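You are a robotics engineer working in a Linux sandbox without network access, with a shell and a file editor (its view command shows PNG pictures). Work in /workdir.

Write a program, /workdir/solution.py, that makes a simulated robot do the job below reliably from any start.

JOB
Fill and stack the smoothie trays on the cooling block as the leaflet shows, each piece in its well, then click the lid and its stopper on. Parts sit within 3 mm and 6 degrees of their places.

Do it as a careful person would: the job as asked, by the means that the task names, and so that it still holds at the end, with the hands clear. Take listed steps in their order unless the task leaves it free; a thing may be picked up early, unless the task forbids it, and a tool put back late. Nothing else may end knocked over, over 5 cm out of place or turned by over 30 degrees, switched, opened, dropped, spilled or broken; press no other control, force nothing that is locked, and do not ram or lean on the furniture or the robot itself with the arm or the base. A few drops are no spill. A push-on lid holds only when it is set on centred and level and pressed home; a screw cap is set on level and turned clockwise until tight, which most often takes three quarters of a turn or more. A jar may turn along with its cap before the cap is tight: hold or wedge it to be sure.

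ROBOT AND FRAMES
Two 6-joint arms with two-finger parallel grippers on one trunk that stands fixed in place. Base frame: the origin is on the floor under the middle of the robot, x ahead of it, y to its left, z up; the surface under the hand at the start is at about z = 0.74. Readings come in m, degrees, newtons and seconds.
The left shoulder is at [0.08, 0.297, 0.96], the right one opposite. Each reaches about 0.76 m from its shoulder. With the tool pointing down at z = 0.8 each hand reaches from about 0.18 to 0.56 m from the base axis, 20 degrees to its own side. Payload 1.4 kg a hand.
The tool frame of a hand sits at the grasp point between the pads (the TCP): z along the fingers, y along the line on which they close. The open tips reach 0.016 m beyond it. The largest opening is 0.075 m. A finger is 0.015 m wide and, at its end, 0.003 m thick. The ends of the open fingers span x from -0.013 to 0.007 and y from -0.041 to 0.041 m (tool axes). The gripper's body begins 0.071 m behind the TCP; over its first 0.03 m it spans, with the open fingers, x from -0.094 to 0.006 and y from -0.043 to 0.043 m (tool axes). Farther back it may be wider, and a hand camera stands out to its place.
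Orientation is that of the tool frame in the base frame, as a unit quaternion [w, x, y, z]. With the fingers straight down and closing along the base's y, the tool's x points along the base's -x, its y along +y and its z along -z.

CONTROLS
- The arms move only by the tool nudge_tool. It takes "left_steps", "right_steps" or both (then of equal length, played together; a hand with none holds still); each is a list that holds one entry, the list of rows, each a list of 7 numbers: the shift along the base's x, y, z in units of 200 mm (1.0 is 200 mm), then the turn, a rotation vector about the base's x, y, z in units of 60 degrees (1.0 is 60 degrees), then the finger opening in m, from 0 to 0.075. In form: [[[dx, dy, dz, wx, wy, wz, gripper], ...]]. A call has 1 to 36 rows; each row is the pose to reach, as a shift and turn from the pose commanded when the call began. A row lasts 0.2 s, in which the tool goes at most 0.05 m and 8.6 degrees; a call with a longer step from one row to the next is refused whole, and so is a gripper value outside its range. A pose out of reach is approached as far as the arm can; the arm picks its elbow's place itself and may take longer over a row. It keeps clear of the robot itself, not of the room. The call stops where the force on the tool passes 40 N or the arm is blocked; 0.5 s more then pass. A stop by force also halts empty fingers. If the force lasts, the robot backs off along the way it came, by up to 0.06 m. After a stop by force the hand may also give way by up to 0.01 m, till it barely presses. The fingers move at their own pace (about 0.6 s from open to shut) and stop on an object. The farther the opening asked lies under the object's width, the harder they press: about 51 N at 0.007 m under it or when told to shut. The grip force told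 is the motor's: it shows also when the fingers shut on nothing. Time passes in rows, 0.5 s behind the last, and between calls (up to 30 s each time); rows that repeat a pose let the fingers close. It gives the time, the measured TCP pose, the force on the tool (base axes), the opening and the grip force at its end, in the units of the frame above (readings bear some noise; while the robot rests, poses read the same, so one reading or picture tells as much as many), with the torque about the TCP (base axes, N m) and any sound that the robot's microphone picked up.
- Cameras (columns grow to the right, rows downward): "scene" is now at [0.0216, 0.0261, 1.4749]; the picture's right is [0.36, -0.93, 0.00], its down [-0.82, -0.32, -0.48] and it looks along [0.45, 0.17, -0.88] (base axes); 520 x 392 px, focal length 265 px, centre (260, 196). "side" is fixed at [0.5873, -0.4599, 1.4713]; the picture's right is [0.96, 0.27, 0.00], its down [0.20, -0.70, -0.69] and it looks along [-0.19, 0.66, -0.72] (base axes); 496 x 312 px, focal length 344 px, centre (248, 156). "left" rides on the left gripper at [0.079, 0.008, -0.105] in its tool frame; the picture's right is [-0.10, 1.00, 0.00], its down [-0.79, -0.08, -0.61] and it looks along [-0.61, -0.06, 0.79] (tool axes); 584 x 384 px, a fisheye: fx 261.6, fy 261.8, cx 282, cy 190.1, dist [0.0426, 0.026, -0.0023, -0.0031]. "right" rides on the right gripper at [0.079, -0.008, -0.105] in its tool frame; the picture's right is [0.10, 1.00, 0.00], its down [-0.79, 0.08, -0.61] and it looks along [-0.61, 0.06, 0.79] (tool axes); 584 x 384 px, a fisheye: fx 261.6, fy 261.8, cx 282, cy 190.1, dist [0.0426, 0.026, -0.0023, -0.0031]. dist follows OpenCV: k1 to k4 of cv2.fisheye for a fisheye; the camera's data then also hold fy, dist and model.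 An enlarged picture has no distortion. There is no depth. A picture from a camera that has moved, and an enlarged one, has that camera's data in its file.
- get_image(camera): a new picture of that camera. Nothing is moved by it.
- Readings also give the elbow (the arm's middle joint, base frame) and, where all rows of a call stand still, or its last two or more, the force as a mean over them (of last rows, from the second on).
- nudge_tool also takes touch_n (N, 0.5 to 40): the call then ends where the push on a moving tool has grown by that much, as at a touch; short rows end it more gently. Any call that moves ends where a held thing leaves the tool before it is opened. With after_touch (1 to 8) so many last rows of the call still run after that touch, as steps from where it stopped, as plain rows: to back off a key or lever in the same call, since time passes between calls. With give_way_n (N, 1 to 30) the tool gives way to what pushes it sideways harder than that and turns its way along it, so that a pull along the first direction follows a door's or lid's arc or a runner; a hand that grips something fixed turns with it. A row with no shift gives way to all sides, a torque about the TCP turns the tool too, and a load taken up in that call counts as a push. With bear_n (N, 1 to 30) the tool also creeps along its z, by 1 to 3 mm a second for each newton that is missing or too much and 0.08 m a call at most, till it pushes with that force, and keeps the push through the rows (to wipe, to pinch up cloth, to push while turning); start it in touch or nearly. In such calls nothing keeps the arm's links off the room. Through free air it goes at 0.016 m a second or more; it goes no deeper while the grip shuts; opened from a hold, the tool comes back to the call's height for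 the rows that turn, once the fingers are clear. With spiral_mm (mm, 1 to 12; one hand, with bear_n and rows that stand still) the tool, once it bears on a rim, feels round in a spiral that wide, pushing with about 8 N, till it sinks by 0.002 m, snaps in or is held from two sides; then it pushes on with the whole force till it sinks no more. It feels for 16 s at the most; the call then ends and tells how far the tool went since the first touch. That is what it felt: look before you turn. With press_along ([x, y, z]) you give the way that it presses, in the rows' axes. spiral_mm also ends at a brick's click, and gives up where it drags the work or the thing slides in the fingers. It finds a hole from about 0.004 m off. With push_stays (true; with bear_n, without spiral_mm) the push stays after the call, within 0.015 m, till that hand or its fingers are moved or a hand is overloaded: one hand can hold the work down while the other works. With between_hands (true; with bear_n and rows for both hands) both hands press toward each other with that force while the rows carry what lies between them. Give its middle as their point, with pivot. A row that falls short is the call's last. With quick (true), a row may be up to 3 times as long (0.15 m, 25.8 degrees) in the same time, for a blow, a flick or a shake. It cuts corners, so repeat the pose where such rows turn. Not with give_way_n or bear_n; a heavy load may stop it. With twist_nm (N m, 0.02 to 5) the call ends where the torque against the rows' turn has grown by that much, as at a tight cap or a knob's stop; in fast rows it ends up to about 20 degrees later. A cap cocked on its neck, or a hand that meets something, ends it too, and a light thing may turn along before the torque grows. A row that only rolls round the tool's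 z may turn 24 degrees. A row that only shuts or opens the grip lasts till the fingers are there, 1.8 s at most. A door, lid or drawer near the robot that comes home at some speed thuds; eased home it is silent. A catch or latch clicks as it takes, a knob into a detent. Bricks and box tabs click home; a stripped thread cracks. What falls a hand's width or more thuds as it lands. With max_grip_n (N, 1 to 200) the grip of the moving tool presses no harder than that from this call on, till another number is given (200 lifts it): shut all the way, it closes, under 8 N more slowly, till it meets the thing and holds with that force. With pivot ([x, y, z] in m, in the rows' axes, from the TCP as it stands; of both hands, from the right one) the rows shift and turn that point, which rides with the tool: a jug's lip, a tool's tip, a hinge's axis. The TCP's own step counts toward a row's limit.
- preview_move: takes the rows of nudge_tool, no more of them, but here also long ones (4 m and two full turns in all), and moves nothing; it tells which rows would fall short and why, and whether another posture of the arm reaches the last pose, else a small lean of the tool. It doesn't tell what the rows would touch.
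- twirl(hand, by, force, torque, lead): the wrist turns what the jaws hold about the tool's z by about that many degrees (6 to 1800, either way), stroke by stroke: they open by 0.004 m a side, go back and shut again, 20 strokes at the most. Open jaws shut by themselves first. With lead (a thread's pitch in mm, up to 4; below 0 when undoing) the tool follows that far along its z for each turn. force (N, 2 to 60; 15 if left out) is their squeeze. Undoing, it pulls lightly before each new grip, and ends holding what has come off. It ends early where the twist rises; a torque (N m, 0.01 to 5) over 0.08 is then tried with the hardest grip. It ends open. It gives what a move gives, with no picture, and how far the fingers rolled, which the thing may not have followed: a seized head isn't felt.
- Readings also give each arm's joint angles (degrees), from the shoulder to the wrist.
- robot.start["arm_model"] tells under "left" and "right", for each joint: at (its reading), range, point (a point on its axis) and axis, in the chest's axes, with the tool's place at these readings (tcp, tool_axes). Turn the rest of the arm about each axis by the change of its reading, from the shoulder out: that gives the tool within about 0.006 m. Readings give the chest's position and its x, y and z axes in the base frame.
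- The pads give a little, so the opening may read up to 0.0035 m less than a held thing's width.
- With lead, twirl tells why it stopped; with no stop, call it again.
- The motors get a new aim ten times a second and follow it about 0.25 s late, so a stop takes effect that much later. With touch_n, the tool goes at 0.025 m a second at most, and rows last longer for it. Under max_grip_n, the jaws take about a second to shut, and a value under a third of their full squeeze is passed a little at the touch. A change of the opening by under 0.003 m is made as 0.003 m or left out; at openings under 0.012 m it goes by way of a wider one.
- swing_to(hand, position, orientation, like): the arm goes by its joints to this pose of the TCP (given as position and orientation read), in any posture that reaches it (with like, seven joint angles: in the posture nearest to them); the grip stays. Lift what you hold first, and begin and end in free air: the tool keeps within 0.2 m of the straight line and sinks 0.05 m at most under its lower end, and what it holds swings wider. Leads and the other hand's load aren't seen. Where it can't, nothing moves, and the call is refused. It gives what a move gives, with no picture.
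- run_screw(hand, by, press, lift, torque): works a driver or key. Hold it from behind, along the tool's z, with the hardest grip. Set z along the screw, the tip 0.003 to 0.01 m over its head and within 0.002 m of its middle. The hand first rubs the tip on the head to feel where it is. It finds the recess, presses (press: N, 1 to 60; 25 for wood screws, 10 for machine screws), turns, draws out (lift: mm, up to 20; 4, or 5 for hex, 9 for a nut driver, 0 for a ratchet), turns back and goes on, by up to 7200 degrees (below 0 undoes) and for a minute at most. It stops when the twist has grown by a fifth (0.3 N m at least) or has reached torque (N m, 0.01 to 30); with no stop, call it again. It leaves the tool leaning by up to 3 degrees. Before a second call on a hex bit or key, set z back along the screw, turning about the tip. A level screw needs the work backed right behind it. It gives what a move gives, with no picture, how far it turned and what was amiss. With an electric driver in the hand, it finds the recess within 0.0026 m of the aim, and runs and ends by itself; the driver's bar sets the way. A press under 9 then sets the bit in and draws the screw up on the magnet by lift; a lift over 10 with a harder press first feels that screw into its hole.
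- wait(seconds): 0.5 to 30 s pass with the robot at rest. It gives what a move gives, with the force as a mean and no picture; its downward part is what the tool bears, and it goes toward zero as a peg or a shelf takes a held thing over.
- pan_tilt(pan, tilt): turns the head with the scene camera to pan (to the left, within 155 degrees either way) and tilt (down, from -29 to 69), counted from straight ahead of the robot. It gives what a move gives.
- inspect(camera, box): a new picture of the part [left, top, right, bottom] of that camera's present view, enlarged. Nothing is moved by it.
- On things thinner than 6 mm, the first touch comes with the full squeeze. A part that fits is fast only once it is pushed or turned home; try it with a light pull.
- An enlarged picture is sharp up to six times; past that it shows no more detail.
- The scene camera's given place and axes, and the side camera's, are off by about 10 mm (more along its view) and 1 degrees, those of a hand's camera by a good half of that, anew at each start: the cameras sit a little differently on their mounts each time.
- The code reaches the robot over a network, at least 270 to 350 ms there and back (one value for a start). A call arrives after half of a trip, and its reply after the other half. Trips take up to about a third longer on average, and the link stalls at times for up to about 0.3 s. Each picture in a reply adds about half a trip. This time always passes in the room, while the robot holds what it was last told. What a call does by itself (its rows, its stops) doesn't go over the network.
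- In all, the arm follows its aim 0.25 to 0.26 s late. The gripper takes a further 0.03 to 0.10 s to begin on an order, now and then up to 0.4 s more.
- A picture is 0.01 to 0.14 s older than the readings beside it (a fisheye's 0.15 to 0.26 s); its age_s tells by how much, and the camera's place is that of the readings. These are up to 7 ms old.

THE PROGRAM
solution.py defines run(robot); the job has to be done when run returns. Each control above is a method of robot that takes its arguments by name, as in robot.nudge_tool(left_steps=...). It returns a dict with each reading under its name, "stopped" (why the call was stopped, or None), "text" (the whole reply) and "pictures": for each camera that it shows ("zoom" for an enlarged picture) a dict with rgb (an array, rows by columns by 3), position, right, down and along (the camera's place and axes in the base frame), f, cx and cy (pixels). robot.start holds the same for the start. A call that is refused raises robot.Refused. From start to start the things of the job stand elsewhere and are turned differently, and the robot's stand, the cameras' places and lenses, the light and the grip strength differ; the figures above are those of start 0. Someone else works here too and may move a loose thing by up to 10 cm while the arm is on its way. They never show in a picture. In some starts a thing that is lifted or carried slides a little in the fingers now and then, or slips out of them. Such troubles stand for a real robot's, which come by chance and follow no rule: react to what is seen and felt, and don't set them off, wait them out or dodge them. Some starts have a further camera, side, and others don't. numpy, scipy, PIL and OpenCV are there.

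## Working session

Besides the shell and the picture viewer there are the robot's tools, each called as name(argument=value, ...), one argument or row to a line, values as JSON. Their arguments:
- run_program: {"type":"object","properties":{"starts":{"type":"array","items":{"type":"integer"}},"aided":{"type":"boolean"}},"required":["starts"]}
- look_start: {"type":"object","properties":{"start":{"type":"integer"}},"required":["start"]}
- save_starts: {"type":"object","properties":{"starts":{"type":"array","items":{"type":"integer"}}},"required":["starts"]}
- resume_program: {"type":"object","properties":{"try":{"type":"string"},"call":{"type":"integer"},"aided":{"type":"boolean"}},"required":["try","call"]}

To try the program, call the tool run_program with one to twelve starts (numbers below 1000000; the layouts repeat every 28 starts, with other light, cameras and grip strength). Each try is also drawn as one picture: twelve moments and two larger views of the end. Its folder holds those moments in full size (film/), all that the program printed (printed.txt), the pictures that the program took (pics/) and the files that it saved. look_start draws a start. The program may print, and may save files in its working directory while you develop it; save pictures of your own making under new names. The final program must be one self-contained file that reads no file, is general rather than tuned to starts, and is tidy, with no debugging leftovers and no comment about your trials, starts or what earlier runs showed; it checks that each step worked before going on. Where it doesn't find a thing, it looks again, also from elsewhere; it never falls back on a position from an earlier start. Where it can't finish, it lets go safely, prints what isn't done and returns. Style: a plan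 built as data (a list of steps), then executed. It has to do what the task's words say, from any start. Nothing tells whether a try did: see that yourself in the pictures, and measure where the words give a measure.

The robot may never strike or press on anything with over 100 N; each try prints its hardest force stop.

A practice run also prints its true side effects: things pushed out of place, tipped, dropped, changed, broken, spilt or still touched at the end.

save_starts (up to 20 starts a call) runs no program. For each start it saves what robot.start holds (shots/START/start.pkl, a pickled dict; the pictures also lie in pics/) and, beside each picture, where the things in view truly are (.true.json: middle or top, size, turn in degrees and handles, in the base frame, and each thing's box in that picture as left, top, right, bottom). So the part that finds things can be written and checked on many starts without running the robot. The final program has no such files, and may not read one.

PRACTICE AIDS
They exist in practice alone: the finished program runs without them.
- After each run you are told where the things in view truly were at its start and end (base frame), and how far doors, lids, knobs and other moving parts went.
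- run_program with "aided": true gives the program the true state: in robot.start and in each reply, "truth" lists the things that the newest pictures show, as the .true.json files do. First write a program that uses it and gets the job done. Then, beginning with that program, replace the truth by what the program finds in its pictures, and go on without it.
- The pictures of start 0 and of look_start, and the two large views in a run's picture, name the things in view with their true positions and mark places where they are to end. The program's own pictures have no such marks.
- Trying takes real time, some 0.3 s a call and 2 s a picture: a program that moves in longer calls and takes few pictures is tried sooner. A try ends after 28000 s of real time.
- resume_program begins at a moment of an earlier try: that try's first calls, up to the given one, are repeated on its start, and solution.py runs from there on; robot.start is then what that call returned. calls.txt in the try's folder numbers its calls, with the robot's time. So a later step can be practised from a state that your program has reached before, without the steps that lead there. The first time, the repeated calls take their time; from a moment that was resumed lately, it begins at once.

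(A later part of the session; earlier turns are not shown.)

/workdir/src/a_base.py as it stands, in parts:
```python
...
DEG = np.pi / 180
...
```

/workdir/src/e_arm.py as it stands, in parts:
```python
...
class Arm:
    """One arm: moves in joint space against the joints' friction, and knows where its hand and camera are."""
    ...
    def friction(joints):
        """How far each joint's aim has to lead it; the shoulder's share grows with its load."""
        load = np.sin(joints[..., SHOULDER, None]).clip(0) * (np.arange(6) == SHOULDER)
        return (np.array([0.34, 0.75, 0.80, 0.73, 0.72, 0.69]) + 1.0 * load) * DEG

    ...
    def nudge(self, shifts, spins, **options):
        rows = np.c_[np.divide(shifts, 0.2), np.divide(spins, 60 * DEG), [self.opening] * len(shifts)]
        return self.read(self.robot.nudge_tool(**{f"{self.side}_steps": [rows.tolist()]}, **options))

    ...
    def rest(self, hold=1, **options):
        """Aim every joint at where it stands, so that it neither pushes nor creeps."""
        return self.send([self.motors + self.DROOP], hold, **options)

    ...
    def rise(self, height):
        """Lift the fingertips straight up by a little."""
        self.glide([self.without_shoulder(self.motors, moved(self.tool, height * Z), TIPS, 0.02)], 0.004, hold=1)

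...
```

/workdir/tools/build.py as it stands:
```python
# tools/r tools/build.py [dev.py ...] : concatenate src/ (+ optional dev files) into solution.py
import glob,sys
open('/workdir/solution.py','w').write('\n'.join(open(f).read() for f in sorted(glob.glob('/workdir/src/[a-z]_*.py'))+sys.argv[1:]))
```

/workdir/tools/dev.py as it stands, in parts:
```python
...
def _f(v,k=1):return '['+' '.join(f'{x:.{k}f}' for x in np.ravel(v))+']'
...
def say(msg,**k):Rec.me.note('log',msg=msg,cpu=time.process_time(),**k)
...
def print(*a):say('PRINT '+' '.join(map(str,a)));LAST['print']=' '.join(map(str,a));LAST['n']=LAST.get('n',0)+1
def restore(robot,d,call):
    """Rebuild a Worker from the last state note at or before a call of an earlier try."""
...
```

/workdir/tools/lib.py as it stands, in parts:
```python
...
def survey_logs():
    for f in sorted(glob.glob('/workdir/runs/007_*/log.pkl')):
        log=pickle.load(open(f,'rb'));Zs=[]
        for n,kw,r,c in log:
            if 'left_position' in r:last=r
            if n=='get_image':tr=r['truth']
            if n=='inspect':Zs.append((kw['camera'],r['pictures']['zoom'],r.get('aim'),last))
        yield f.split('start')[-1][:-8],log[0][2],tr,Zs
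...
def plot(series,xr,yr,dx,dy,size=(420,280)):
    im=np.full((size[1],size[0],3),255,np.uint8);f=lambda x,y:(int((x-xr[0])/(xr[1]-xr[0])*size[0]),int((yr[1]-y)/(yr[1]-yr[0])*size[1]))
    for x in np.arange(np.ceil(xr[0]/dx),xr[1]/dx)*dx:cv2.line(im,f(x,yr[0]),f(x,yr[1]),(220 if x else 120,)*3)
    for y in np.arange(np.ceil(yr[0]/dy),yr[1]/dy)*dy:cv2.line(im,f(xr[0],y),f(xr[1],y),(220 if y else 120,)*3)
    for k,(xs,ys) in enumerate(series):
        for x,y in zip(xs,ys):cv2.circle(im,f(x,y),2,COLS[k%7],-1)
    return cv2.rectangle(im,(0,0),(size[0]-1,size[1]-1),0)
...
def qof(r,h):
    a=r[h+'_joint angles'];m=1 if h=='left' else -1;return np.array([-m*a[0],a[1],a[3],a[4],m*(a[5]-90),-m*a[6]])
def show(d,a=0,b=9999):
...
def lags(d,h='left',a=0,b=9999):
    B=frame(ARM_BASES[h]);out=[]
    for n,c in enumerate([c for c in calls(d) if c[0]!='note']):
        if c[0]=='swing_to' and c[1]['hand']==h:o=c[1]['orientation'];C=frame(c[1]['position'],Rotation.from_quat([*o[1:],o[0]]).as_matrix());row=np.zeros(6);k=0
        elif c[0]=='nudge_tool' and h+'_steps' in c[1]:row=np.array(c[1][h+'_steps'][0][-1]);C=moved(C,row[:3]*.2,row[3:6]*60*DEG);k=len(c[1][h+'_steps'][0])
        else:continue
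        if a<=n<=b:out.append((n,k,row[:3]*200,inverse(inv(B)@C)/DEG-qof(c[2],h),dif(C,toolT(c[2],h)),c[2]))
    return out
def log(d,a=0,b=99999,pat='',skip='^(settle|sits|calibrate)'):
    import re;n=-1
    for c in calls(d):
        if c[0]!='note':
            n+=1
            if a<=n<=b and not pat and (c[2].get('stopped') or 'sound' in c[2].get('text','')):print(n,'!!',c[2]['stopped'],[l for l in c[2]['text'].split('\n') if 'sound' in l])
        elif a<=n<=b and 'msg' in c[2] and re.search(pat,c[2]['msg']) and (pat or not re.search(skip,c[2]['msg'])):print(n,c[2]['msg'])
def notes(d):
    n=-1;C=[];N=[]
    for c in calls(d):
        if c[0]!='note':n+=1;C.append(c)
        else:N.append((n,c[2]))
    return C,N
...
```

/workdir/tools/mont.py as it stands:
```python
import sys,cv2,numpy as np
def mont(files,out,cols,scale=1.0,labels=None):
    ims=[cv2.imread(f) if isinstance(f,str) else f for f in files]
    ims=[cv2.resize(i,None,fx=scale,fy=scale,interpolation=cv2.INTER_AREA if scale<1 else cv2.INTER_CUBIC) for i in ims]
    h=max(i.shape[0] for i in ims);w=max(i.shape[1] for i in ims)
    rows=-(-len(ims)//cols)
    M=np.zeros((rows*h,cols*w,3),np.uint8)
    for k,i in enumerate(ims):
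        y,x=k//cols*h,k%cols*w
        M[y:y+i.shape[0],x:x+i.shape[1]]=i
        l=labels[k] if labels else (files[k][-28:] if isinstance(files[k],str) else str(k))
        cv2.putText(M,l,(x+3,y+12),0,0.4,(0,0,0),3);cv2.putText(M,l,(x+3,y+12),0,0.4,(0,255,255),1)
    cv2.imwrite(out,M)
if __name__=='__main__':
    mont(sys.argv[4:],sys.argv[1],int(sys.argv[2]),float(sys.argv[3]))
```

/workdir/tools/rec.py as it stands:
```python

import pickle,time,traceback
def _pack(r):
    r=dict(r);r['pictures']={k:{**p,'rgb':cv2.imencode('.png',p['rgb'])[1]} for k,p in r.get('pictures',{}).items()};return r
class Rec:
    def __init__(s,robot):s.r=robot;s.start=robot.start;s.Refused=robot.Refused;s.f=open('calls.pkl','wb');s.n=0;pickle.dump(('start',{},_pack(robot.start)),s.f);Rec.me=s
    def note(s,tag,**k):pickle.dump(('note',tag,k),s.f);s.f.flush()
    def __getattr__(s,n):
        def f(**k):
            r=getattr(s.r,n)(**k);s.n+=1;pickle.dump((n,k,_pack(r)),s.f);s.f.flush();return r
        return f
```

```bash
cd /workdir; rm -rf runs/*/pics; tools/r <<'E'
from lib import *
for s in (0,3,8,12):
    d=f'016_start{s}';print('--',s);log(d,pat='PRINT(?! Not)')
    C,N=notes(d);print(' '.join(f"{n}:{k['msg'].split()[2]}/{k['msg'].split()[4]}" for n,k in N if k['msg'].startswith('shut')))
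    print({l for c in C for l in c[2].get('text','').split('\n') if 'sound' in l or 'heard' in l})
C,N=notes('016_start12')
print([(n,round(c[2]['left_finger_gap']*1e3,1),c[2]['left_finger_force']) for n,c in enumerate(C) if c[0]=='nudge_tool' and .024<c[2]['left_finger_gap']<.0305 and c[2]['left_finger_force']>1])
E
```

```text
-- 0
150 PRINT date in the yellow tray (long 2): the fingers did not close on the date
233 PRINT banana in the yellow tray (round 1): the left arm did not get there: stopped in row 4 (left hand): the held thing left the tool; the commanded pose is now the measured one
701 PRINT lid on the pink tray: the left arm did not get there: stopped in row 9 (left hand): the held thing left the tool; the commanded pose is now the measured one
722 PRINT lid on the pink tray: the left arm did not get there: stopped in row 9 (left hand): the held thing left the tool; the commanded pose is now the measured one
785 PRINT lid on the pink tray: the lid did not drop into the pink tray
834 PRINT lid on the pink tray: the lid did not drop into the pink tray
878 PRINT lid on the pink tray: the lid did not drop into the pink tray
928 PRINT lid on the pink tray: the lid did not drop into the pink tray
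975 PRINT lid on the pink tray: the lid did not drop into the pink tray
1022 PRINT lid on the pink tray: the lid did not drop into the pink tray
1077 PRINT lid on the pink tray: the lid did not drop into the pink tray
48:2.5/47.4 84:18.7/6.1 116:19.2/2.8 148:28.3/6.1 167:28.7/5.0 198:29.3/2.6 254:27.9/6.0 284:28.5/5.4 314:2.6/43.6 353:19.5/6.0 385:19.5/5.9 412:29.5/5.5 444:29.3/3.4 472:28.3/6.6 501:2.5/50.8 535:19.2/3.6 568:38.7/3.0 590:19.0/4.2 619:29.5/2.5 646:29.3/6.6 673:29.8/3.3 700:35.9/42.8 721:36.1/43.8 745:37.1/43.4
set()
-- 3
724 PRINT lid on the pink tray: the lid did not drop into the pink tray
780 PRINT lid on the pink tray: the lid did not drop into the pink tray
837 PRINT lid on the pink tray: the lid did not drop into the pink tray
897 PRINT lid on the pink tray: the lid did not drop into the pink tray
959 PRINT All steps are done.
50:2.5/55.3 86:19.5/2.3 115:19.0/3.9 146:27.9/7.6 171:29.3/2.8 203:28.1/7.8 233:2.5/55.2 263:19.5/4.3 296:19.2/6.8 327:19.2/7.0 358:19.7/2.6 385:29.5/5.4 415:29.3/2.9 444:27.9/6.6 476:2.5/56.0 507:18.5/6.9 535:19.0/4.4 556:18.8/5.9 584:29.3/3.5 610:30.0/3.5 636:29.7/4.1 666:37.0/42.5 937:12.7/24.4
set()
-- 8
441 PRINT pink tray on the green tray: the pink tray did not drop into the green tray
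693 PRINT apricot in the pink tray (round 2): the fingers did not close on the apricot
786 PRINT All steps are done.
47:2.5/55.1 75:18.7/6.1 101:18.7/6.5 127:29.3/2.7 154:27.8/6.0 181:29.3/2.6 209:2.5/53.0 242:19.3/6.7 271:19.3/5.4 298:29.8/3.9 329:26.2/6.0 357:27.3/7.3 383:2.5/50.4 474:18.7/6.8 505:18.7/5.9 533:29.3/2.5 557:28.1/7.8 576:25.8/7.3 609:29.7/4.6 643:30.0/3.0 664:29.7/4.1 691:39.1/7.9 706:37.0/42.7 764:12.7/25.0
set()
-- 12
264 PRINT green tray on the yellow tray: the green tray did not drop into the yellow tray
360 PRINT nut in the green tray (long 2): no nut is in sight
364 PRINT nut in the green tray (long 2): no nut is in sight
368 PRINT nut in the green tray (long 2): no nut is in sight
372 PRINT nut in the green tray (long 2): no nut is in sight
376 PRINT nut in the green tray (long 2): no nut is in sight
380 PRINT nut in the green tray (long 2): no nut is in sight
384 PRINT nut in the green tray (long 2): no nut is in sight
52:2.3/58.0 86:19.1/4.1 114:18.9/4.3 140:29.3/2.5 167:28.1/8.3 195:25.9/7.1 222:2.3/58.3 295:19.4/5.3 325:39.5/8.4 348:39.5/6.6
set()
[(140, 29.3, 2.5), (141, 29.3, 2.3), (143, 29.3, 2.4), (146, 29.3, 3.0), (147, 29.3, 3.1), (150, 29.3, 2.6), (151, 29.3, 2.6), (167, 28.1, 8.3), (168, 28.1, 7.3), (170, 28.1, 8.0), (173, 28.1, 7.8), (174, 28.1, 7.6), (177, 28.1, 8.2), (178, 28.1, 7.1), (195, 25.9, 7.1), (196, 25.9, 7.6), (198, 26.4, 5.1), (201, 26.4, 4.1), (202, 26.4, 4.0), (205, 26.4, 4.4), (206, 26.4, 4.6)]
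```

```bash
cd /workdir && tools/r <<'E'
from lib import *
def truth(d,n,near,r=.03):
    C,N=notes(d)
    for t in C[n][2]['truth']:
        if norm(np.subtract(t['centre'][:2],near))<r:print('   T',n,t['name'],t['centre'],t['yaw'],t['tilt'])
show('016_start12',186,197);C,N=notes('016_start12');p=C[194][2]['left_position'][:2]
for n in(188,194,195,196):truth('016_start12',n,p)
print();show('016_start0',138,149);C,N=notes('016_start0');p=C[147][2]['left_position'][:2]
for n in(138,141,147,148):truth('016_start0',n,p,.06)
print();show('016_start0',692,701)
E
```

```text
186 inspect scene
187 l 33 d 360.7 -600.9 -180.7 | p 331.4 -63.6 814.3 | q -51.4 50.8 68.9 53.6 -0.7 -17.1 | F -3 3 -0 | g 42.1 0.0  
188 inspect left
   # resting banana sup 0.65 [334.1 -36.0 759.4] yaw -169 tilt 0.3 floors [0.750]
   # approach left banana at [334.1 -36.0 759.4] yaw -169 tilt 0.3 cost 0.7 w 0.031 lean 0 direct True
189 l 11 d 0.4 4.7 -23.2 | p 331.5 -58.5 789.4 | q -51.4 54.3 68.3 52.8 -0.2 -13.7 | F -3 3 -0 | g 42.1 0.1  
190 l 7 d -6.2 0.2 3.5 | p 329.8 -58.5 784.9 | q -51.6 54.3 69.4 51.6 -0.3 -13.8 | F 2 -2 -0 | g 42.1 0.1  
   # settle 1 calls miss 1.5/2.5 off [1.1 0.5 -1.3 0.8 0.6 0.0]
191 l 11 d -0.6 0.0 -16.3 | p 329.0 -58.2 768.0 | q -51.6 54.4 73.3 46.4 -0.3 -13.9 | F 2 -2 0 | g 42.1 0.0  
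192 l 6 d 1.6 -2.9 6.0 | p 328.2 -57.6 768.5 | q -51.7 54.4 73.3 46.6 -0.3 -13.8 | F 0 2 0 | g 42.1 0.1  
193 l 6 d 3.3 1.8 0.7 | p 328.8 -57.2 769.7 | q -51.6 54.3 73.1 46.9 -0.3 -13.8 | F -1 2 -1 | g 42.1 0.0  
194 l 6 d 3.1 -2.6 0.9 | p 330.0 -58.0 770.4 | q -51.5 54.3 72.9 46.8 -0.3 -13.8 | F -1 2 -0 | g 42.1 0.2  
   # settle 4 calls miss 0.5/1.0 off [0.4 0.3 -0.3 -0.1 -0.1 0.0]
195 l 10 d -2.9 4.9 -3.9 | p 330.2 -58.0 770.4 | q -51.5 54.3 72.9 46.8 -0.3 -13.8 | F 2 -1 -0 | g 25.9 7.1  
   # shut gap 25.9 force 7.1
196 l 9 d 1.0 -1.3 22.6 | p 329.9 -58.0 790.3 | q -51.5 54.2 68.4 53.2 -0.3 -13.8 | F -1 3 -1 | g 25.9 7.6  
197 inspect left
   # check_hold banana sup 0.57 d [0.2 -0.2 0.8 -4.7 3.2 -0.8]
   T 188 banana round [0.332, -0.037, 0.76] 10.0 0
   T 194 banana round [0.332, -0.037, 0.76] 10.0 0
   T 195 banana round [0.333, -0.035, 0.76] 10.0 0
   T 196 banana round [0.333, -0.036, 0.78] 10.0 4

138 inspect scene
139 inspect scene
   # survey b/y ban6 apr3 dat4 nut2 yel1 gre1 pin1 lid1 sto1
   # sits date False sup 0.56 d [-0.1 0.1 0.0 0.0 -0.1 6.6]
   # sits date True sup 0.77 d [-2.2 -1.2 -0.0 -0.0 -0.1 -1.0]
   # === date in the yellow tray (long 1)
   # choose left date at [520.2 324.5 781.6] yaw -171 tilt 0.0 cost 0.7 w 0.02 lean 0 direct True
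140 inspect scene
141 l 26 d 562.5 -209.3 -154.2 | p 535.1 320.7 833.5 | q 3.2 58.1 50.8 65.4 -0.8 -4.6 | F -5 -0 0 | g 31.3 0.1  
142 inspect left
   # resting date sup 0.67 [520.1 327.0 780.2] yaw -172 tilt 0.1 floors [0.772]
   # approach left date at [520.1 327.0 780.2] yaw -172 tilt 0.1 cost 0.8 w 0.02 lean 0 direct True
143 l 10 d -8.7 10.5 -29.0 | p 531.0 324.8 812.0 | q 3.5 60.1 52.0 63.8 -0.5 -3.5 | F -1 -1 1 | g 31.3 0.0  
144 l 7 d 4.2 -0.1 10.1 | p 529.5 327.0 806.4 | q 3.8 60.2 53.2 62.7 -0.6 -3.5 | F 3 -0 1 | g 31.3 0.1  
   # settle 1 calls miss 1.3/2.5 off [-0.8 -0.3 -1.6 -0.1 0.7 0.0]
145 l 11 d -0.0 -3.1 -16.8 | p 529.7 325.8 789.3 | q 3.7 60.5 56.6 58.4 -0.6 -3.5 | F 4 0 2 | g 31.2 0.0  
146 l 6 d 2.2 -0.7 6.8 | p 533.3 325.5 795.7 | q 3.6 60.2 55.5 59.1 -0.6 -3.5 | F -2 0 -0 | g 31.3 0.0  
147 l 7 d -0.9 -0.9 -4.6 | p 531.2 325.4 791.9 | q 3.6 60.4 56.1 58.7 -0.6 -3.5 | F 3 1 0 | g 31.3 0.1  
   # settle 3 calls miss 1.0/1.0 off [0.9 -0.3 0.5 -0.1 -0.2 0.0]
148 l 10 d 0.7 0.0 1.8 | p 530.7 325.4 791.5 | q 3.6 60.3 56.3 58.7 -0.6 -3.5 | F -0 0 0 | g 28.3 6.1  
   # shut gap 28.3 force 6.1
149 l 4 d -0.7 -0.0 0.0 | p 530.9 325.3 791.6 | q 3.6 60.4 56.2 58.7 -0.6 -3.5 | F 3 -0 -0 | g 31.5 0.2  
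   T 138 large date [0.528, 0.323, 0.78] 7.0 0
   T 141 large date [0.528, 0.323, 0.78] 7.0 0
   T 147 large date [0.528, 0.323, 0.78] 7.0 0
   T 148 large date [0.528, 0.323, 0.78] 8.0 0

692 inspect scene
   # survey b/y/g/p ban1 apr2 dat2 pin1 lid1 sto1
   # sits date True sup 0.63 d [-0.5 -1.5 -0.0 0.0 -0.0 0.9]
   # sits date True sup 0.74 d [-0.8 -1.1 -0.0 -0.0 0.0 0.5]
   # sits banana True sup 0.68 d [1.6 -0.3 -0.0 -0.1 0.1 -1.5]
   # sits apricot True sup 0.70 d [-0.4 0.1 -0.0 -0.0 0.0 -0.3]
   # sits apricot True sup 0.73 d [0.1 -1.7 -0.0 0.0 0.0 0.6]
   # sits date True sup 0.63 d [-0.5 -1.5 -0.0 0.0 -0.0 0.9]
   # sits date True sup 0.74 d [-0.8 -1.1 -0.0 -0.0 0.0 0.5]
   # sits banana True sup 0.68 d [1.6 -0.3 -0.0 -0.1 0.1 -1.5]
   # sits apricot True sup 0.70 d [-0.4 0.1 -0.0 -0.0 0.0 -0.3]
   # sits apricot True sup 0.73 d [0.1 -1.7 -0.0 0.0 0.0 0.6]
   # === lid on the pink tray
   # choose left lid at [535.1 62.7 757.4] yaw 91 tilt 0.3 cost 0.9 w 0.038 lean 0 direct True
693 l 33 d 562.1 -479.4 -174.4 | p 535.6 45.5 821.2 | q -23.0 65.1 41.4 68.7 -1.5 -97.1 | F 1 1 2 | g 53.8 0.0  
694 inspect left
   # sight grey sup 0.96 d [3.2 1.0 -0.7 0.4 0.1 0.5]
   # approach left lid at [538.3 63.7 756.6] yaw 91 tilt 0.3 cost 1.2 w 0.038 lean 0 direct True
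695 l 10 d 12.2 6.4 -15.3 | p 546.2 48.0 800.1 | q -22.6 69.0 38.5 67.2 -0.8 -97.2 | F -7 3 0 | g 53.8 0.0  
696 l 9 d -7.4 2.5 5.0 | p 540.4 51.4 796.1 | q -22.5 69.6 38.1 68.8 -0.9 -97.2 | F 3 -2 0 | g 53.8 0.1  
697 l 7 d 5.3 -1.3 3.3 | p 546.2 49.3 806.1 | q -22.4 69.5 36.0 69.6 -0.9 -97.1 | F 2 -1 1 | g 53.8 0.1  
698 l 9 d -1.7 1.4 -3.8 | p 541.0 54.6 794.2 | q -22.1 69.7 38.3 68.8 -0.9 -97.1 | F -4 2 -0 | g 53.8 0.1  
   # settle 3 calls miss 2.9/2.5 off [-2.2 1.3 -2.3 0.3 1.2 0.0]
699 l 11 d -2.9 -11.4 -15.9 | p 541.4 50.3 779.2 | q -22.5 69.8 41.5 64.6 -0.9 -97.2 | F -3 2 0 | g 53.8 0.1  
   # settle 1 calls miss 0.2/1.0 off [0.1 0.1 -0.1 0.0 0.3 -0.0]
700 l 10 d 2.5 3.0 3.3 | p 544.7 49.3 786.7 | q -22.5 69.5 40.5 65.2 -0.9 -97.2 | F -6 2 -1 | g 35.9 42.8  
   # shut gap 35.9 force 42.8
701 l 9 d 4.2 1.6 29.9 | p 550.1 48.5 821.0 | q -22.3 69.2 33.4 71.5 -0.9 -97.1 | F 2 -1 0 | g 0.0 39.3 stopped in row 9 (left hand): the held thing left the tool; the commanded pose is now the measured one 
   # PRINT lid on the pink tray: the left arm did not get there: stopped in row 9 (left hand): the held thing left the tool; the commanded pose is now the measured one
```

```bash
cd /workdir && cat > tools/x3.py <<'E'
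def experiment(robot):
    w,note=restore(robot,'016_start12',139);a=w.arms[0]
    def still(op,n,**k):a.opening=op;return a.nudge(np.zeros((n,3)),np.zeros((n,3)),**k)
    for f,pre,op in[(1,.042,0),(2,.042,0),(3,.042,0),(2,.034,0),(3,.034,0),(3,.042,.024),(4,.042,.024),(4,.042,.027)]:
        out=[]
        for i in range(6):
            still(pre+.0003*i,3);t=still(pre+.0003*i,1)['time_s'];r=still(op,9,max_grip_n=f);g,F=a.gap,a.grip_force;still(op,5);out.append(f'{g*1e3:.1f}/{F}>{a.gap*1e3:.1f}/{a.grip_force}')
        say(f'{f} {pre} {op} '+' '.join(out)+f" t {r['time_s']-t:.1f} {_f(a.motors/DEG)}")
E
tools/r tools/build.py tools/rec.py tools/dev.py tools/x3.py; tools/r <<'E'
from lib import *
ims=[]
for s in (0,3,8):
    L=lags(f'016_start{s}');E=[];prev=None
    for n,k,row,lag,e,r in L:
        q=qof(r,'left')
        if prev is not None and k and not r['stopped']:E.append(np.r_[n,k,q,q-prev,lag,norm(row)])
        prev=q
    E=np.array(E);q,dq,lag=E[:,2:8],E[:,8:14],E[:,14:20];res=lag-np.sign(lag)*Arm.friction(q*DEG)/DEG-Arm.DROOP/DEG
    fine=(abs(dq[:,1])<.15)&(abs(dq).max(1)<8)
    for j in (0,2,3,4,5):
        m=fine&(abs(dq[:,j])>.25);x=(lag[:,j]-np.sign(dq[:,j])*Arm.friction(q*DEG)[:,j]/DEG-Arm.DROOP[j]/DEG)
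        print(s,j,m.sum(),'pos %.2f+-%.2f neg %.2f+-%.2f'%(x[m&(dq[:,j]>0)].mean(),x[m&(dq[:,j]>0)].std(),x[m&(dq[:,j]<0)].mean(),x[m&(dq[:,j]<0)].std()))
        if j==2:
            ims.append(plot([(E[m&(dq[:,j]*g>0),0],x[m&(dq[:,j]*g>0)]) for g in(1,-1)],(0,1100),(-2,2),100,.5));ims.append(plot([(q[m&(dq[:,j]*g>0),2],x[m&(dq[:,j]*g>0)]) for g in(1,-1)],(30,150),(-2,2),10,.5))
            ims.append(plot([(E[m&(dq[:,j]*g>0),20],x[m&(dq[:,j]*g>0)]) for g in(1,-1)],(0,30),(-2,2),5,.5))
mont(ims,'v/a.png',3,.9)
E
```

```text
0 0 34 pos 0.09+-0.07 neg 0.02+-0.20
0 2 184 pos 0.08+-0.65 neg 0.16+-0.55
0 3 168 pos -0.28+-0.42 neg -0.11+-0.41
0 4 26 pos -0.08+-0.26 neg -0.00+-0.12
0 5 16 pos 0.04+-0.10 neg 0.07+-0.15
3 0 29 pos 0.02+-0.17 neg -0.03+-0.07
3 2 187 pos -0.04+-0.33 neg 0.08+-0.39
3 3 182 pos -0.06+-0.25 neg -0.15+-0.33
3 4 40 pos 0.11+-0.35 neg 0.07+-0.19
3 5 28 pos -0.12+-0.28 neg 0.01+-0.11
8 0 28 pos 0.03+-0.12 neg -0.04+-0.09
8 2 162 pos 0.14+-0.32 neg 0.25+-0.44
8 3 171 pos -0.25+-0.28 neg 0.20+-0.30
8 4 38 pos -0.21+-0.32 neg 0.21+-0.38
8 5 28 pos -0.18+-0.23 neg 0.12+-0.19
```

View /workdir/v/a.png

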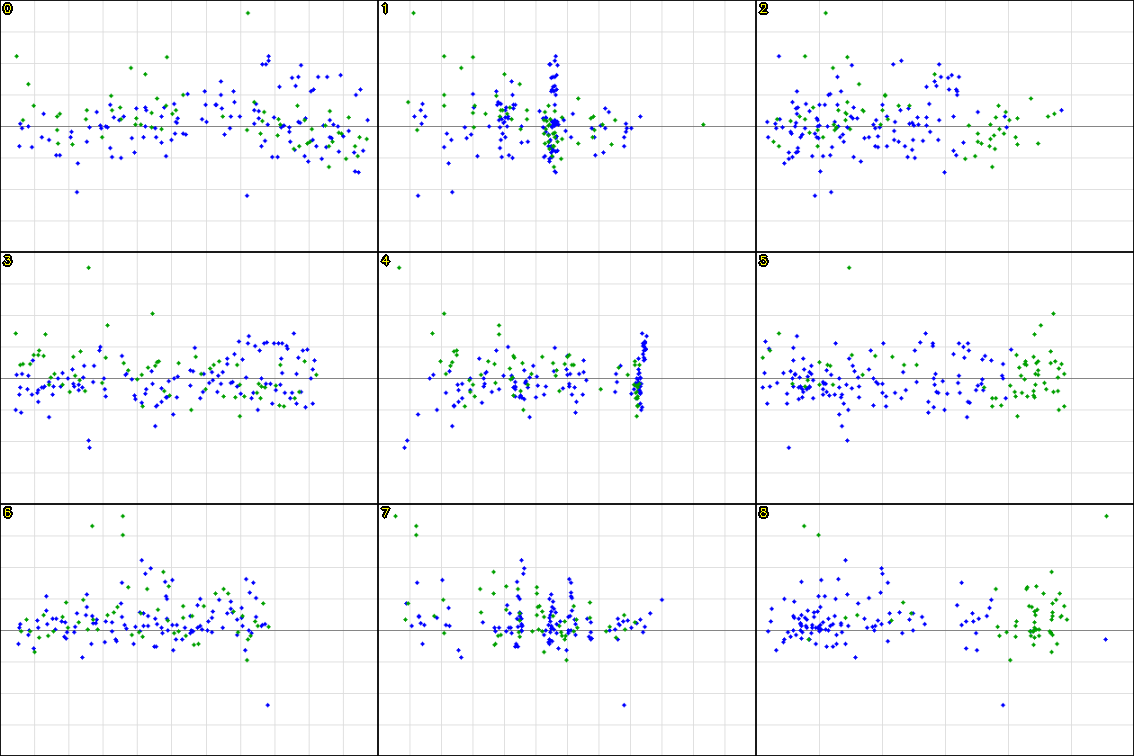

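resume_program(
  try="016_start12",
  call=139,
)

```text
start 12: the program ran to its end; ended at 666 s after 194 calls; force stops 0; side effects: pack green banana broken; pack green banana is still touched; picture: runs/017_start12/film.png
truly, at the start (base frame, m): cooling block middle [0.331, 0.264, 0.755], turned 177.0 degrees; yellow freezer tray middle [0.464, 0.644, 0.768], turned -92.0 degrees; banana round middle [0.332, -0.037, 0.76], turned 10.0 degrees; banana round middle [0.272, -0.092, 0.76], turned 165.0 degrees; banana round middle [0.332, 0.078, 0.76], turned 11.0 degrees; large date middle [0.384, 0.02, 0.758], turned -8.0 degrees; large date middle [0.39, 0.086, 0.758], turned 129.0 degrees; green freezer tray middle [0.403, 0.443, 0.768], turned -9.0 degrees; banana round middle [0.332, 0.132, 0.76], turned 11.0 degrees; dried apricot middle [0.277, 0.019, 0.758], turned -10.0 degrees; banana round middle [0.221, -0.005, 0.755], turned 133.0 degrees; brazil nut middle [0.569, -0.129, 0.749], turned 56.0 degrees; brazil nut middle [0.386, -0.038, 0.758], turned 1.0 degrees; pink freezer tray middle [0.304, 0.648, 0.768], turned -92.0 degrees; dried apricot middle [0.274, 0.076, 0.758], turned -18.0 degrees; banana round middle [0.276, -0.034, 0.76], turned -11.0 degrees
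truly, at the end (base frame, m): cooling block middle [0.331, 0.264, 0.755], turned 177.0 degrees; yellow freezer tray middle [0.33, 0.264, 0.783], turned 176.0 degrees; banana round middle [0.332, -0.037, 0.76], turned 10.0 degrees; banana round middle [0.272, -0.092, 0.76], turned 165.0 degrees; banana round middle [0.332, 0.078, 0.76], turned 11.0 degrees; large date middle [0.277, 0.238, 0.78], turned -4.0 degrees; large date middle [0.382, 0.289, 0.78], turned 176.0 degrees; green freezer tray middle [0.343, 0.475, 0.768], turned -9.0 degrees; banana round middle [0.337, 0.133, 0.76], turned 10.0 degrees; dried apricot middle [0.277, 0.019, 0.758], turned -10.0 degrees; banana round middle [0.22, -0.005, 0.754], turned 133.0 degrees; brazil nut middle [0.569, -0.129, 0.749], turned 56.0 degrees; brazil nut middle [0.386, -0.038, 0.758], turned 1.0 degrees; pink freezer tray middle [0.304, 0.648, 0.768], turned -92.0 degrees; dried apricot middle [0.274, 0.076, 0.758], turned -18.0 degrees; banana round middle [0.276, -0.034, 0.76], turned -11.0 degrees
cpu 1 prints None
```

```bash
cd /workdir && tools/r <<'E'
from lib import *
log('017_start12');show('017_start12',3,14)
E
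```

```text
26 1 0.042 0 29.3/2.3>29.3/3.0 29.6/2.0>29.6/1.8 29.9/1.4>29.9/1.6 30.0/1.3>30.0/1.1 30.2/0.7>30.2/0.8 30.3/0.9>30.3/0.7 t 3.4 [-30.1 31.5 114.7 27.8 0.3 -23.2]
50 2 0.042 0 29.6/1.9>29.6/2.4 29.9/1.7>29.9/1.3 27.6/5.6>27.6/6.1 27.6/5.1>27.6/4.9 28.1/2.9>28.1/3.3 27.8/4.5>27.8/3.8 t 3.7 [-30.0 31.4 114.3 27.9 0.3 -23.1]
74 3 0.042 0 27.3/6.2>27.3/6.3 27.9/3.4>27.9/4.1 28.3/2.3>28.3/2.9 28.7/1.7>28.7/2.2 28.2/3.1>28.2/3.8 27.9/3.8>27.9/4.0 t 3.7 [-30.0 31.4 114.4 27.9 0.3 -23.1]
98 2 0.034 0 28.3/2.8>28.3/2.7 27.9/3.6>27.9/3.6 26.8/6.0>26.8/5.6 28.1/1.5>28.1/1.7 28.3/1.1>28.3/1.8 26.3/5.7>26.3/6.0 t 3.0 [-30.0 31.4 114.4 27.9 0.3 -23.1]
122 3 0.034 0 25.7/6.9>25.7/7.0 26.4/3.7>26.4/3.8 26.1/4.7>26.1/4.3 26.0/4.7>26.0/4.7 26.7/2.7>26.7/3.1 26.3/3.7>26.3/3.8 t 3.2 [-30.0 31.4 114.4 27.9 0.3 -23.1]
146 3 0.042 0.024 26.8/3.1>26.8/2.5 25.9/5.8>25.9/5.9 25.9/5.6>25.9/5.7 25.9/5.5>25.9/5.1 26.0/5.0>26.0/5.4 26.0/5.1>26.0/5.3 t 3.8 [-30.0 31.4 114.4 27.9 0.3 -23.1]
170 4 0.042 0.024 26.5/3.4>26.5/3.7 25.7/6.1>25.7/5.7 25.9/5.3>25.9/5.6 25.5/7.5>25.5/7.4 26.3/4.3>26.3/4.3 25.7/6.6>25.7/5.9 t 3.8 [-30.0 31.4 114.4 27.9 0.3 -23.1]
194 4 0.042 0.027 27.0/1.9>27.0/1.8 27.3/1.5>27.3/1.2 26.7/3.1>26.7/2.6 27.0/1.7>27.0/2.1 25.9/5.3>25.9/5.6 26.4/3.3>26.4/3.1 t 3.4 [-30.0 31.4 114.4 27.9 0.3 -23.1]
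3 l 3 d 0.0 0.0 0.0 | p 333.6 121.0 769.9 | q -30.3 31.5 115.2 27.4 0.3 -23.2 | F -1 0 -2 | g 41.9 0.0  
4 l 1 d 0.0 0.0 0.0 | p 334.0 120.9 770.0 | q -30.3 31.5 115.2 27.4 0.3 -23.2 | F -2 0 -1 | g 41.9 0.1  
5 l 9 d 0.0 0.0 0.0 | p 334.4 120.8 770.3 | q -30.3 31.5 115.2 27.4 0.3 -23.2 | F -0 -0 0 | g 29.3 2.3  
6 l 5 d 0.0 0.0 0.0 | p 334.6 120.8 770.4 | q -30.2 31.5 115.1 27.4 0.3 -23.2 | F -0 1 -0 | g 29.3 3.0  
7 l 3 d 0.0 0.0 0.0 | p 334.8 120.7 770.5 | q -30.2 31.5 115.1 27.4 0.3 -23.2 | F -0 -0 -1 | g 42.3 0.1  
8 l 1 d 0.0 0.0 0.0 | p 334.9 120.7 770.5 | q -30.2 31.5 115.1 27.4 0.3 -23.2 | F -0 -1 -1 | g 42.3 0.2  
9 l 9 d 0.0 0.0 0.0 | p 335.4 120.6 770.5 | q -30.2 31.5 115.1 27.4 0.3 -23.2 | F -0 0 -1 | g 29.6 2.0  
10 l 5 d 0.0 0.0 0.0 | p 335.5 120.6 770.6 | q -30.2 31.5 115.1 27.4 0.3 -23.2 | F 0 -1 -1 | g 29.6 1.8  
11 l 3 d 0.0 0.0 0.0 | p 335.0 120.9 770.9 | q -30.2 31.5 115.0 27.6 0.3 -23.2 | F 0 1 -2 | g 42.6 0.1  
12 l 1 d 0.0 0.0 0.0 | p 335.1 120.9 770.9 | q -30.2 31.5 115.0 27.6 0.3 -23.2 | F -1 1 -1 | g 42.6 0.0  
13 l 9 d 0.0 0.0 0.0 | p 335.5 121.0 770.9 | q -30.2 31.5 114.9 27.6 0.3 -23.2 | F -2 0 1 | g 29.9 1.4  
14 l 5 d 0.0 0.0 0.0 | p 335.6 120.9 771.0 | q -30.1 31.5 114.9 27.6 0.3 -23.2 | F -1 -1 -0 | g 29.9 1.6  
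```

```bash
cd /workdir && cat > tools/x3.py <<'E'
def experiment(robot):
    w,note=restore(robot,'016_start12',139);a=w.arms[0]
    def still(op,n,**k):a.opening=op;return a.nudge(np.zeros((n,3)),np.zeros((n,3)),**k)
    a.rest()
    for f,f2 in[(1,2.5),(1,3.5),(1.4,3)]:
        out=[]
        for i in range(7):
            still(.042+.0003*i,4);r=still(0,9,max_grip_n=f);g,F=a.gap,a.grip_force;still(0,5,max_grip_n=f2);out.append(f'{g*1e3:.1f}/{F}>{a.gap*1e3:.1f}/{a.grip_force}')
        say(f'{f} {f2} '+' '.join(out))
    still(.05,4);a.rise(.03);a.rest()
    for name,amp,rows in[('zero',0,None),('0.1',.0001,None),('1',.001,None),('there and back',0,.002)]:
        F=[]
        for i in range(12):
            sh=np.outer([amp*(-1)**i]*12,Z)
            if rows:sh[0]=rows*Z
            F.append(np.r_[a.nudge(sh,np.zeros((12,3)))['left_mean force'],a.motors/DEG])
        F=np.array(F);say(f'{name} sd {_f((F[::2].std(0)+F[1::2].std(0))/2,2)} fx {_f(F[:,0])} fz {_f(F[:,2])}')
E
tools/r tools/build.py tools/rec.py tools/dev.py tools/x3.py
```

```text
(no output)
```

resume_program(
  try="016_start12",
  call=139,
)

```text
start 12: the program ran to its end; ended at 287 s after 3 calls; force stops 0; side effects: none; picture: runs/018_start12/film.png
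truly, at the start (base frame, m): cooling block middle [0.331, 0.264, 0.755], turned 177.0 degrees; yellow freezer tray middle [0.464, 0.644, 0.768], turned -92.0 degrees; banana round middle [0.332, -0.037, 0.76], turned 10.0 degrees; banana round middle [0.272, -0.092, 0.76], turned 165.0 degrees; banana round middle [0.332, 0.078, 0.76], turned 11.0 degrees; large date middle [0.384, 0.02, 0.758], turned -8.0 degrees; large date middle [0.39, 0.086, 0.758], turned 129.0 degrees; green freezer tray middle [0.403, 0.443, 0.768], turned -9.0 degrees; banana round middle [0.332, 0.132, 0.76], turned 11.0 degrees; dried apricot middle [0.277, 0.019, 0.758], turned -10.0 degrees; banana round middle [0.221, -0.005, 0.755], turned 133.0 degrees; brazil nut middle [0.569, -0.129, 0.749], turned 56.0 degrees; brazil nut middle [0.386, -0.038, 0.758], turned 1.0 degrees; pink freezer tray middle [0.304, 0.648, 0.768], turned -92.0 degrees; dried apricot middle [0.274, 0.076, 0.758], turned -18.0 degrees; banana round middle [0.276, -0.034, 0.76], turned -11.0 degrees
truly, at the end (base frame, m): cooling block middle [0.331, 0.264, 0.755], turned 177.0 degrees; yellow freezer tray middle [0.33, 0.264, 0.783], turned 176.0 degrees; banana round middle [0.332, -0.037, 0.76], turned 10.0 degrees; banana round middle [0.272, -0.092, 0.76], turned 165.0 degrees; banana round middle [0.332, 0.078, 0.76], turned 11.0 degrees; large date middle [0.277, 0.238, 0.78], turned -4.0 degrees; large date middle [0.382, 0.289, 0.78], turned 176.0 degrees; green freezer tray middle [0.343, 0.475, 0.768], turned -9.0 degrees; banana round middle [0.332, 0.132, 0.76], turned 11.0 degrees; dried apricot middle [0.277, 0.019, 0.758], turned -10.0 degrees; banana round middle [0.221, -0.005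, 0.755], turned 133.0 degrees; brazil nut middle [0.569, -0.129, 0.749], turned 56.0 degrees; brazil nut middle [0.386, -0.038, 0.758], turned 1.0 degrees; pink freezer tray middle [0.304, 0.648, 0.768], turned -92.0 degrees; dried apricot middle [0.274, 0.076, 0.758], turned -18.0 degrees; banana round middle [0.276, -0.034, 0.76], turned -11.0 degrees
cpu 1 prints 1  "solution.py", line 778, in rest
    return self.send([self.motors +
```

```bash
cd /workdir && tools/r <<'E'
from lib import *
log('018_start12');print();log('016_start3',664,725,skip='^(sits|calib|settle)');print();log('016_start8',706,790)
E
```

```text
2 PRINT  "solution.py", line 778, in rest
    return self.send([self.motors + self.DROOP], hold, **options)
           ~~~~~~~~~^^^^^^^^^^^^^^^^^^^^^^^^^^^^^^^^^^^^^^^^^^^^^
  File "solution.py", line 769, in send
    reply = self.nudge(*difference(forward(batch), forward(self.aim)), **options)
  File "solution.py", line 758, in nudge
    return self.read(self.robot.nudge_tool(**{f"{self.side}_steps": [rows.tolist()]}, **options))
                     ~~~~~~~~~~~~~~~~~~~~~^^^^^^^^^^^^^^^^^^^^^^^^^^^^^^^^^^^^^^^^^^^^^^^^^^^^^^
  File "solution.py", line 1701, in f
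    r=getattr(s.r,n)(**k);s.n+=1;pickle.dump((n,k,_pack(r)),s.f);s.f.flush();return r
    return self._answer()
           ~~~~~~~~~~~~^^
Refused: row 5 steps farther than a row can; nothing moved


666 shut gap 37.0 force 42.5
668 check_hold grey sup 0.72 d [-2.0 0.1 1.4 -0.1 0.1 -0.5]
669 carried to [453.1 163.7 865.5] yaw 176 tilt 0.1 lean 38
670 check_hold grey sup 0.62 d [1.0 -0.2 -0.9 -1.0 2.2 -1.0]
671 watch_hold grey sup 0.55 d [-2.2 -0.6 -0.3 0.3 -0.5 0.3]
671 nest pink sup 0.45 d [-0.8 -2.4 -0.0 0.0 -0.0 0.1]
675 lowered h 10.0 miss 2.3 off [0.6 -2.3 9.6 -0.3 0.4 0.6]
676 watch_hold grey sup 0.53 d [0.3 -0.3 -0.2 -0.1 0.1 0.0]
680 lowered h 6.5 miss 0.6 off [0.5 0.3 6.5 0.1 0.4 0.4]
683 lowered h 0.0 miss 5.2 off [4.5 -1.2 3.1 -0.3 -1.0 -0.2]
684 watch_hold grey sup 0.52 d [0.7 0.5 0.6 0.2 -0.2 0.2]
687 lowered h 10.0 miss 2.3 off [-0.7 1.8 8.7 0.7 0.9 0.5]
688 watch_hold grey sup 0.56 d [-0.7 -0.1 0.8 -0.1 0.1 -0.1]
693 lowered h 6.5 miss 0.5 off [-0.3 0.1 6.6 0.2 0.3 0.3]
696 lowered h 0.0 miss 2.8 off [1.8 -0.3 3.1 -0.1 -0.8 -0.3]
697 watch_hold grey sup 0.48 d [2.3 0.4 -1.9 0.8 -0.4 0.1]
699 lowered h 10.0 miss 1.9 off [0.6 -2.0 10.2 0.3 0.9 0.2]
700 watch_hold grey sup 0.53 d [-2.2 -0.8 0.9 -0.8 0.3 -0.1]
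706 lowered h 6.5 miss 1.4 off [-0.0 -1.4 6.1 -0.2 0.2 0.0]
709 lowered h 0.0 miss 1.7 off [0.6 -1.1 1.5 -0.2 -0.4 -0.6]
710 watch_hold grey sup 0.57 d [0.5 0.8 0.6 0.0 0.0 0.2]
713 lowered h 10.0 miss 2.5 off [-1.5 1.2 8.9 0.7 1.1 -0.3]
714 watch_hold grey sup 0.56 d [-0.5 -0.4 0.6 -0.1 0.0 -0.1]
720 lowered h 6.5 miss 3.7 off [-3.3 1.2 5.2 0.3 0.9 -0.1]
723 lowered h 0.0 miss 1.2 off [-0.1 0.3 2.0 -0.2 -0.7 -0.5]
724 watch_hold grey sup 0.55 d [1.0 0.5 -0.2 0.1 0.2 0.1]
724 PRINT lid on the pink tray: the lid did not drop into the pink tray

706 shut gap 37.0 force 42.7
708 check_hold grey sup 0.74 d [1.4 -0.1 0.2 0.3 -0.1 0.3]
709 carried to [430.5 278.9 866.5] yaw 100 tilt 0.1 lean 7
710 check_hold grey sup 0.71 d [0.1 -0.0 -0.0 -0.0 0.0 -0.0]
711 watch_hold grey sup 0.62 d [-0.8 -0.8 2.2 -0.2 -0.5 -0.2]
711 nest pink sup 0.73 d [-0.1 -0.2 0.1 0.0 0.0 -0.0]
713 lowered h 10.0 miss 1.6 off [1.0 -0.9 8.5 -0.0 0.3 -0.1]
714 watch_hold grey sup 0.67 d [-0.4 0.7 -1.2 0.1 -0.1 -0.0]
715 lowered h 6.5 miss 0.4 off [0.1 -0.2 6.9 0.0 0.3 -0.2]
718 lowered h 0.0 miss 3.9 off [3.5 -0.3 2.3 -0.0 -0.8 -0.1]
719 watch_hold grey sup 0.77 d [2.0 0.5 -0.3 0.2 -1.1 0.0]
721 lowered h 10.0 miss 0.9 off [0.6 0.2 10.0 0.2 -0.4 -0.2]
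722 watch_hold grey sup 0.68 d [-2.0 -0.8 1.0 0.0 -0.2 -0.1]
725 lowered h 6.5 miss 0.6 off [-0.1 0.5 6.6 0.1 -1.2 0.0]
728 lowered h 0.0 miss 3.1 off [2.1 0.4 2.7 0.1 -2.0 0.0]
729 watch_hold grey sup 0.74 d [2.0 0.3 -0.7 0.2 -0.0 -0.1]
730 lowered h 10.0 miss 1.8 off [-1.7 0.8 9.7 0.3 -0.3 -0.1]
731 watch_hold grey sup 0.69 d [-1.9 -0.8 0.4 -0.3 0.4 -0.2]
737 lowered h 6.5 miss 0.9 off [0.6 0.3 6.7 0.0 -1.0 -0.2]
740 lowered h 0.0 miss 3.8 off [3.1 0.2 2.3 0.0 -1.8 -0.2]
741 watch_hold grey sup 0.75 d [2.3 1.0 -0.6 0.4 -0.4 0.1]
742 lowered h 10.0 miss 1.3 off [-1.1 -0.7 10.7 -0.2 -0.3 -0.2]
743 watch_hold grey sup 0.68 d [-1.9 -0.5 1.3 -0.2 0.3 -0.0]
745 lowered h 6.5 miss 0.5 off [-0.5 0.1 7.0 0.0 -0.7 -0.2]
748 lowered h 0.0 miss 1.3 off [0.4 0.1 1.8 0.0 -1.2 -0.2]
749 watch_hold grey sup 0.68 d [1.7 0.5 -1.0 0.2 0.6 -0.0]
756 survey b/y/g/p/l lid1 sto1
756 === stopper on the lid
756 choose left stopper at [483.6 -89.3 758.5] yaw 167 tilt 0.0 cost 1.8 w 0.014 lean 22 direct True
760 resting stopper sup 0.92 [486.0 -88.3 759.6] yaw 168 tilt 0.0 floors [0.750]
760 approach left stopper at [486.0 -88.3 759.6] yaw 168 tilt 0.0 cost 1.9 w 0.014 lean 23 direct True
764 shut gap 12.7 force 25.0
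766 check_hold blue sup 0.93 d [1.1 0.1 0.1 -0.1 -0.9 -0.6]
767 carried to [432.5 279.2 881.4] yaw -155 tilt 0.1 lean 22
768 sight grey sup 0.78 d [-0.5 0.2 0.1 0.0 0.0 0.1]
769 check_hold blue sup 0.84 d [0.0 -0.0 0.0 0.0 0.4 0.2]
772 lowered h 7.0 miss 1.8 off [1.7 0.6 7.7 0.0 0.1 0.1]
773 sight grey sup 0.69 d [-0.8 0.1 0.4 0.2 -0.0 0.2]
774 check_hold blue sup 0.81 d [-0.1 -0.0 0.0 0.1 -0.6 -0.2]
779 lowered h 2.5 miss 4.8 off [4.0 0.4 6.7 0.1 -1.6 -0.0]
786 survey b/y/g/p/l lid1 sto2 hol1
786 PRINT All steps are done.
```

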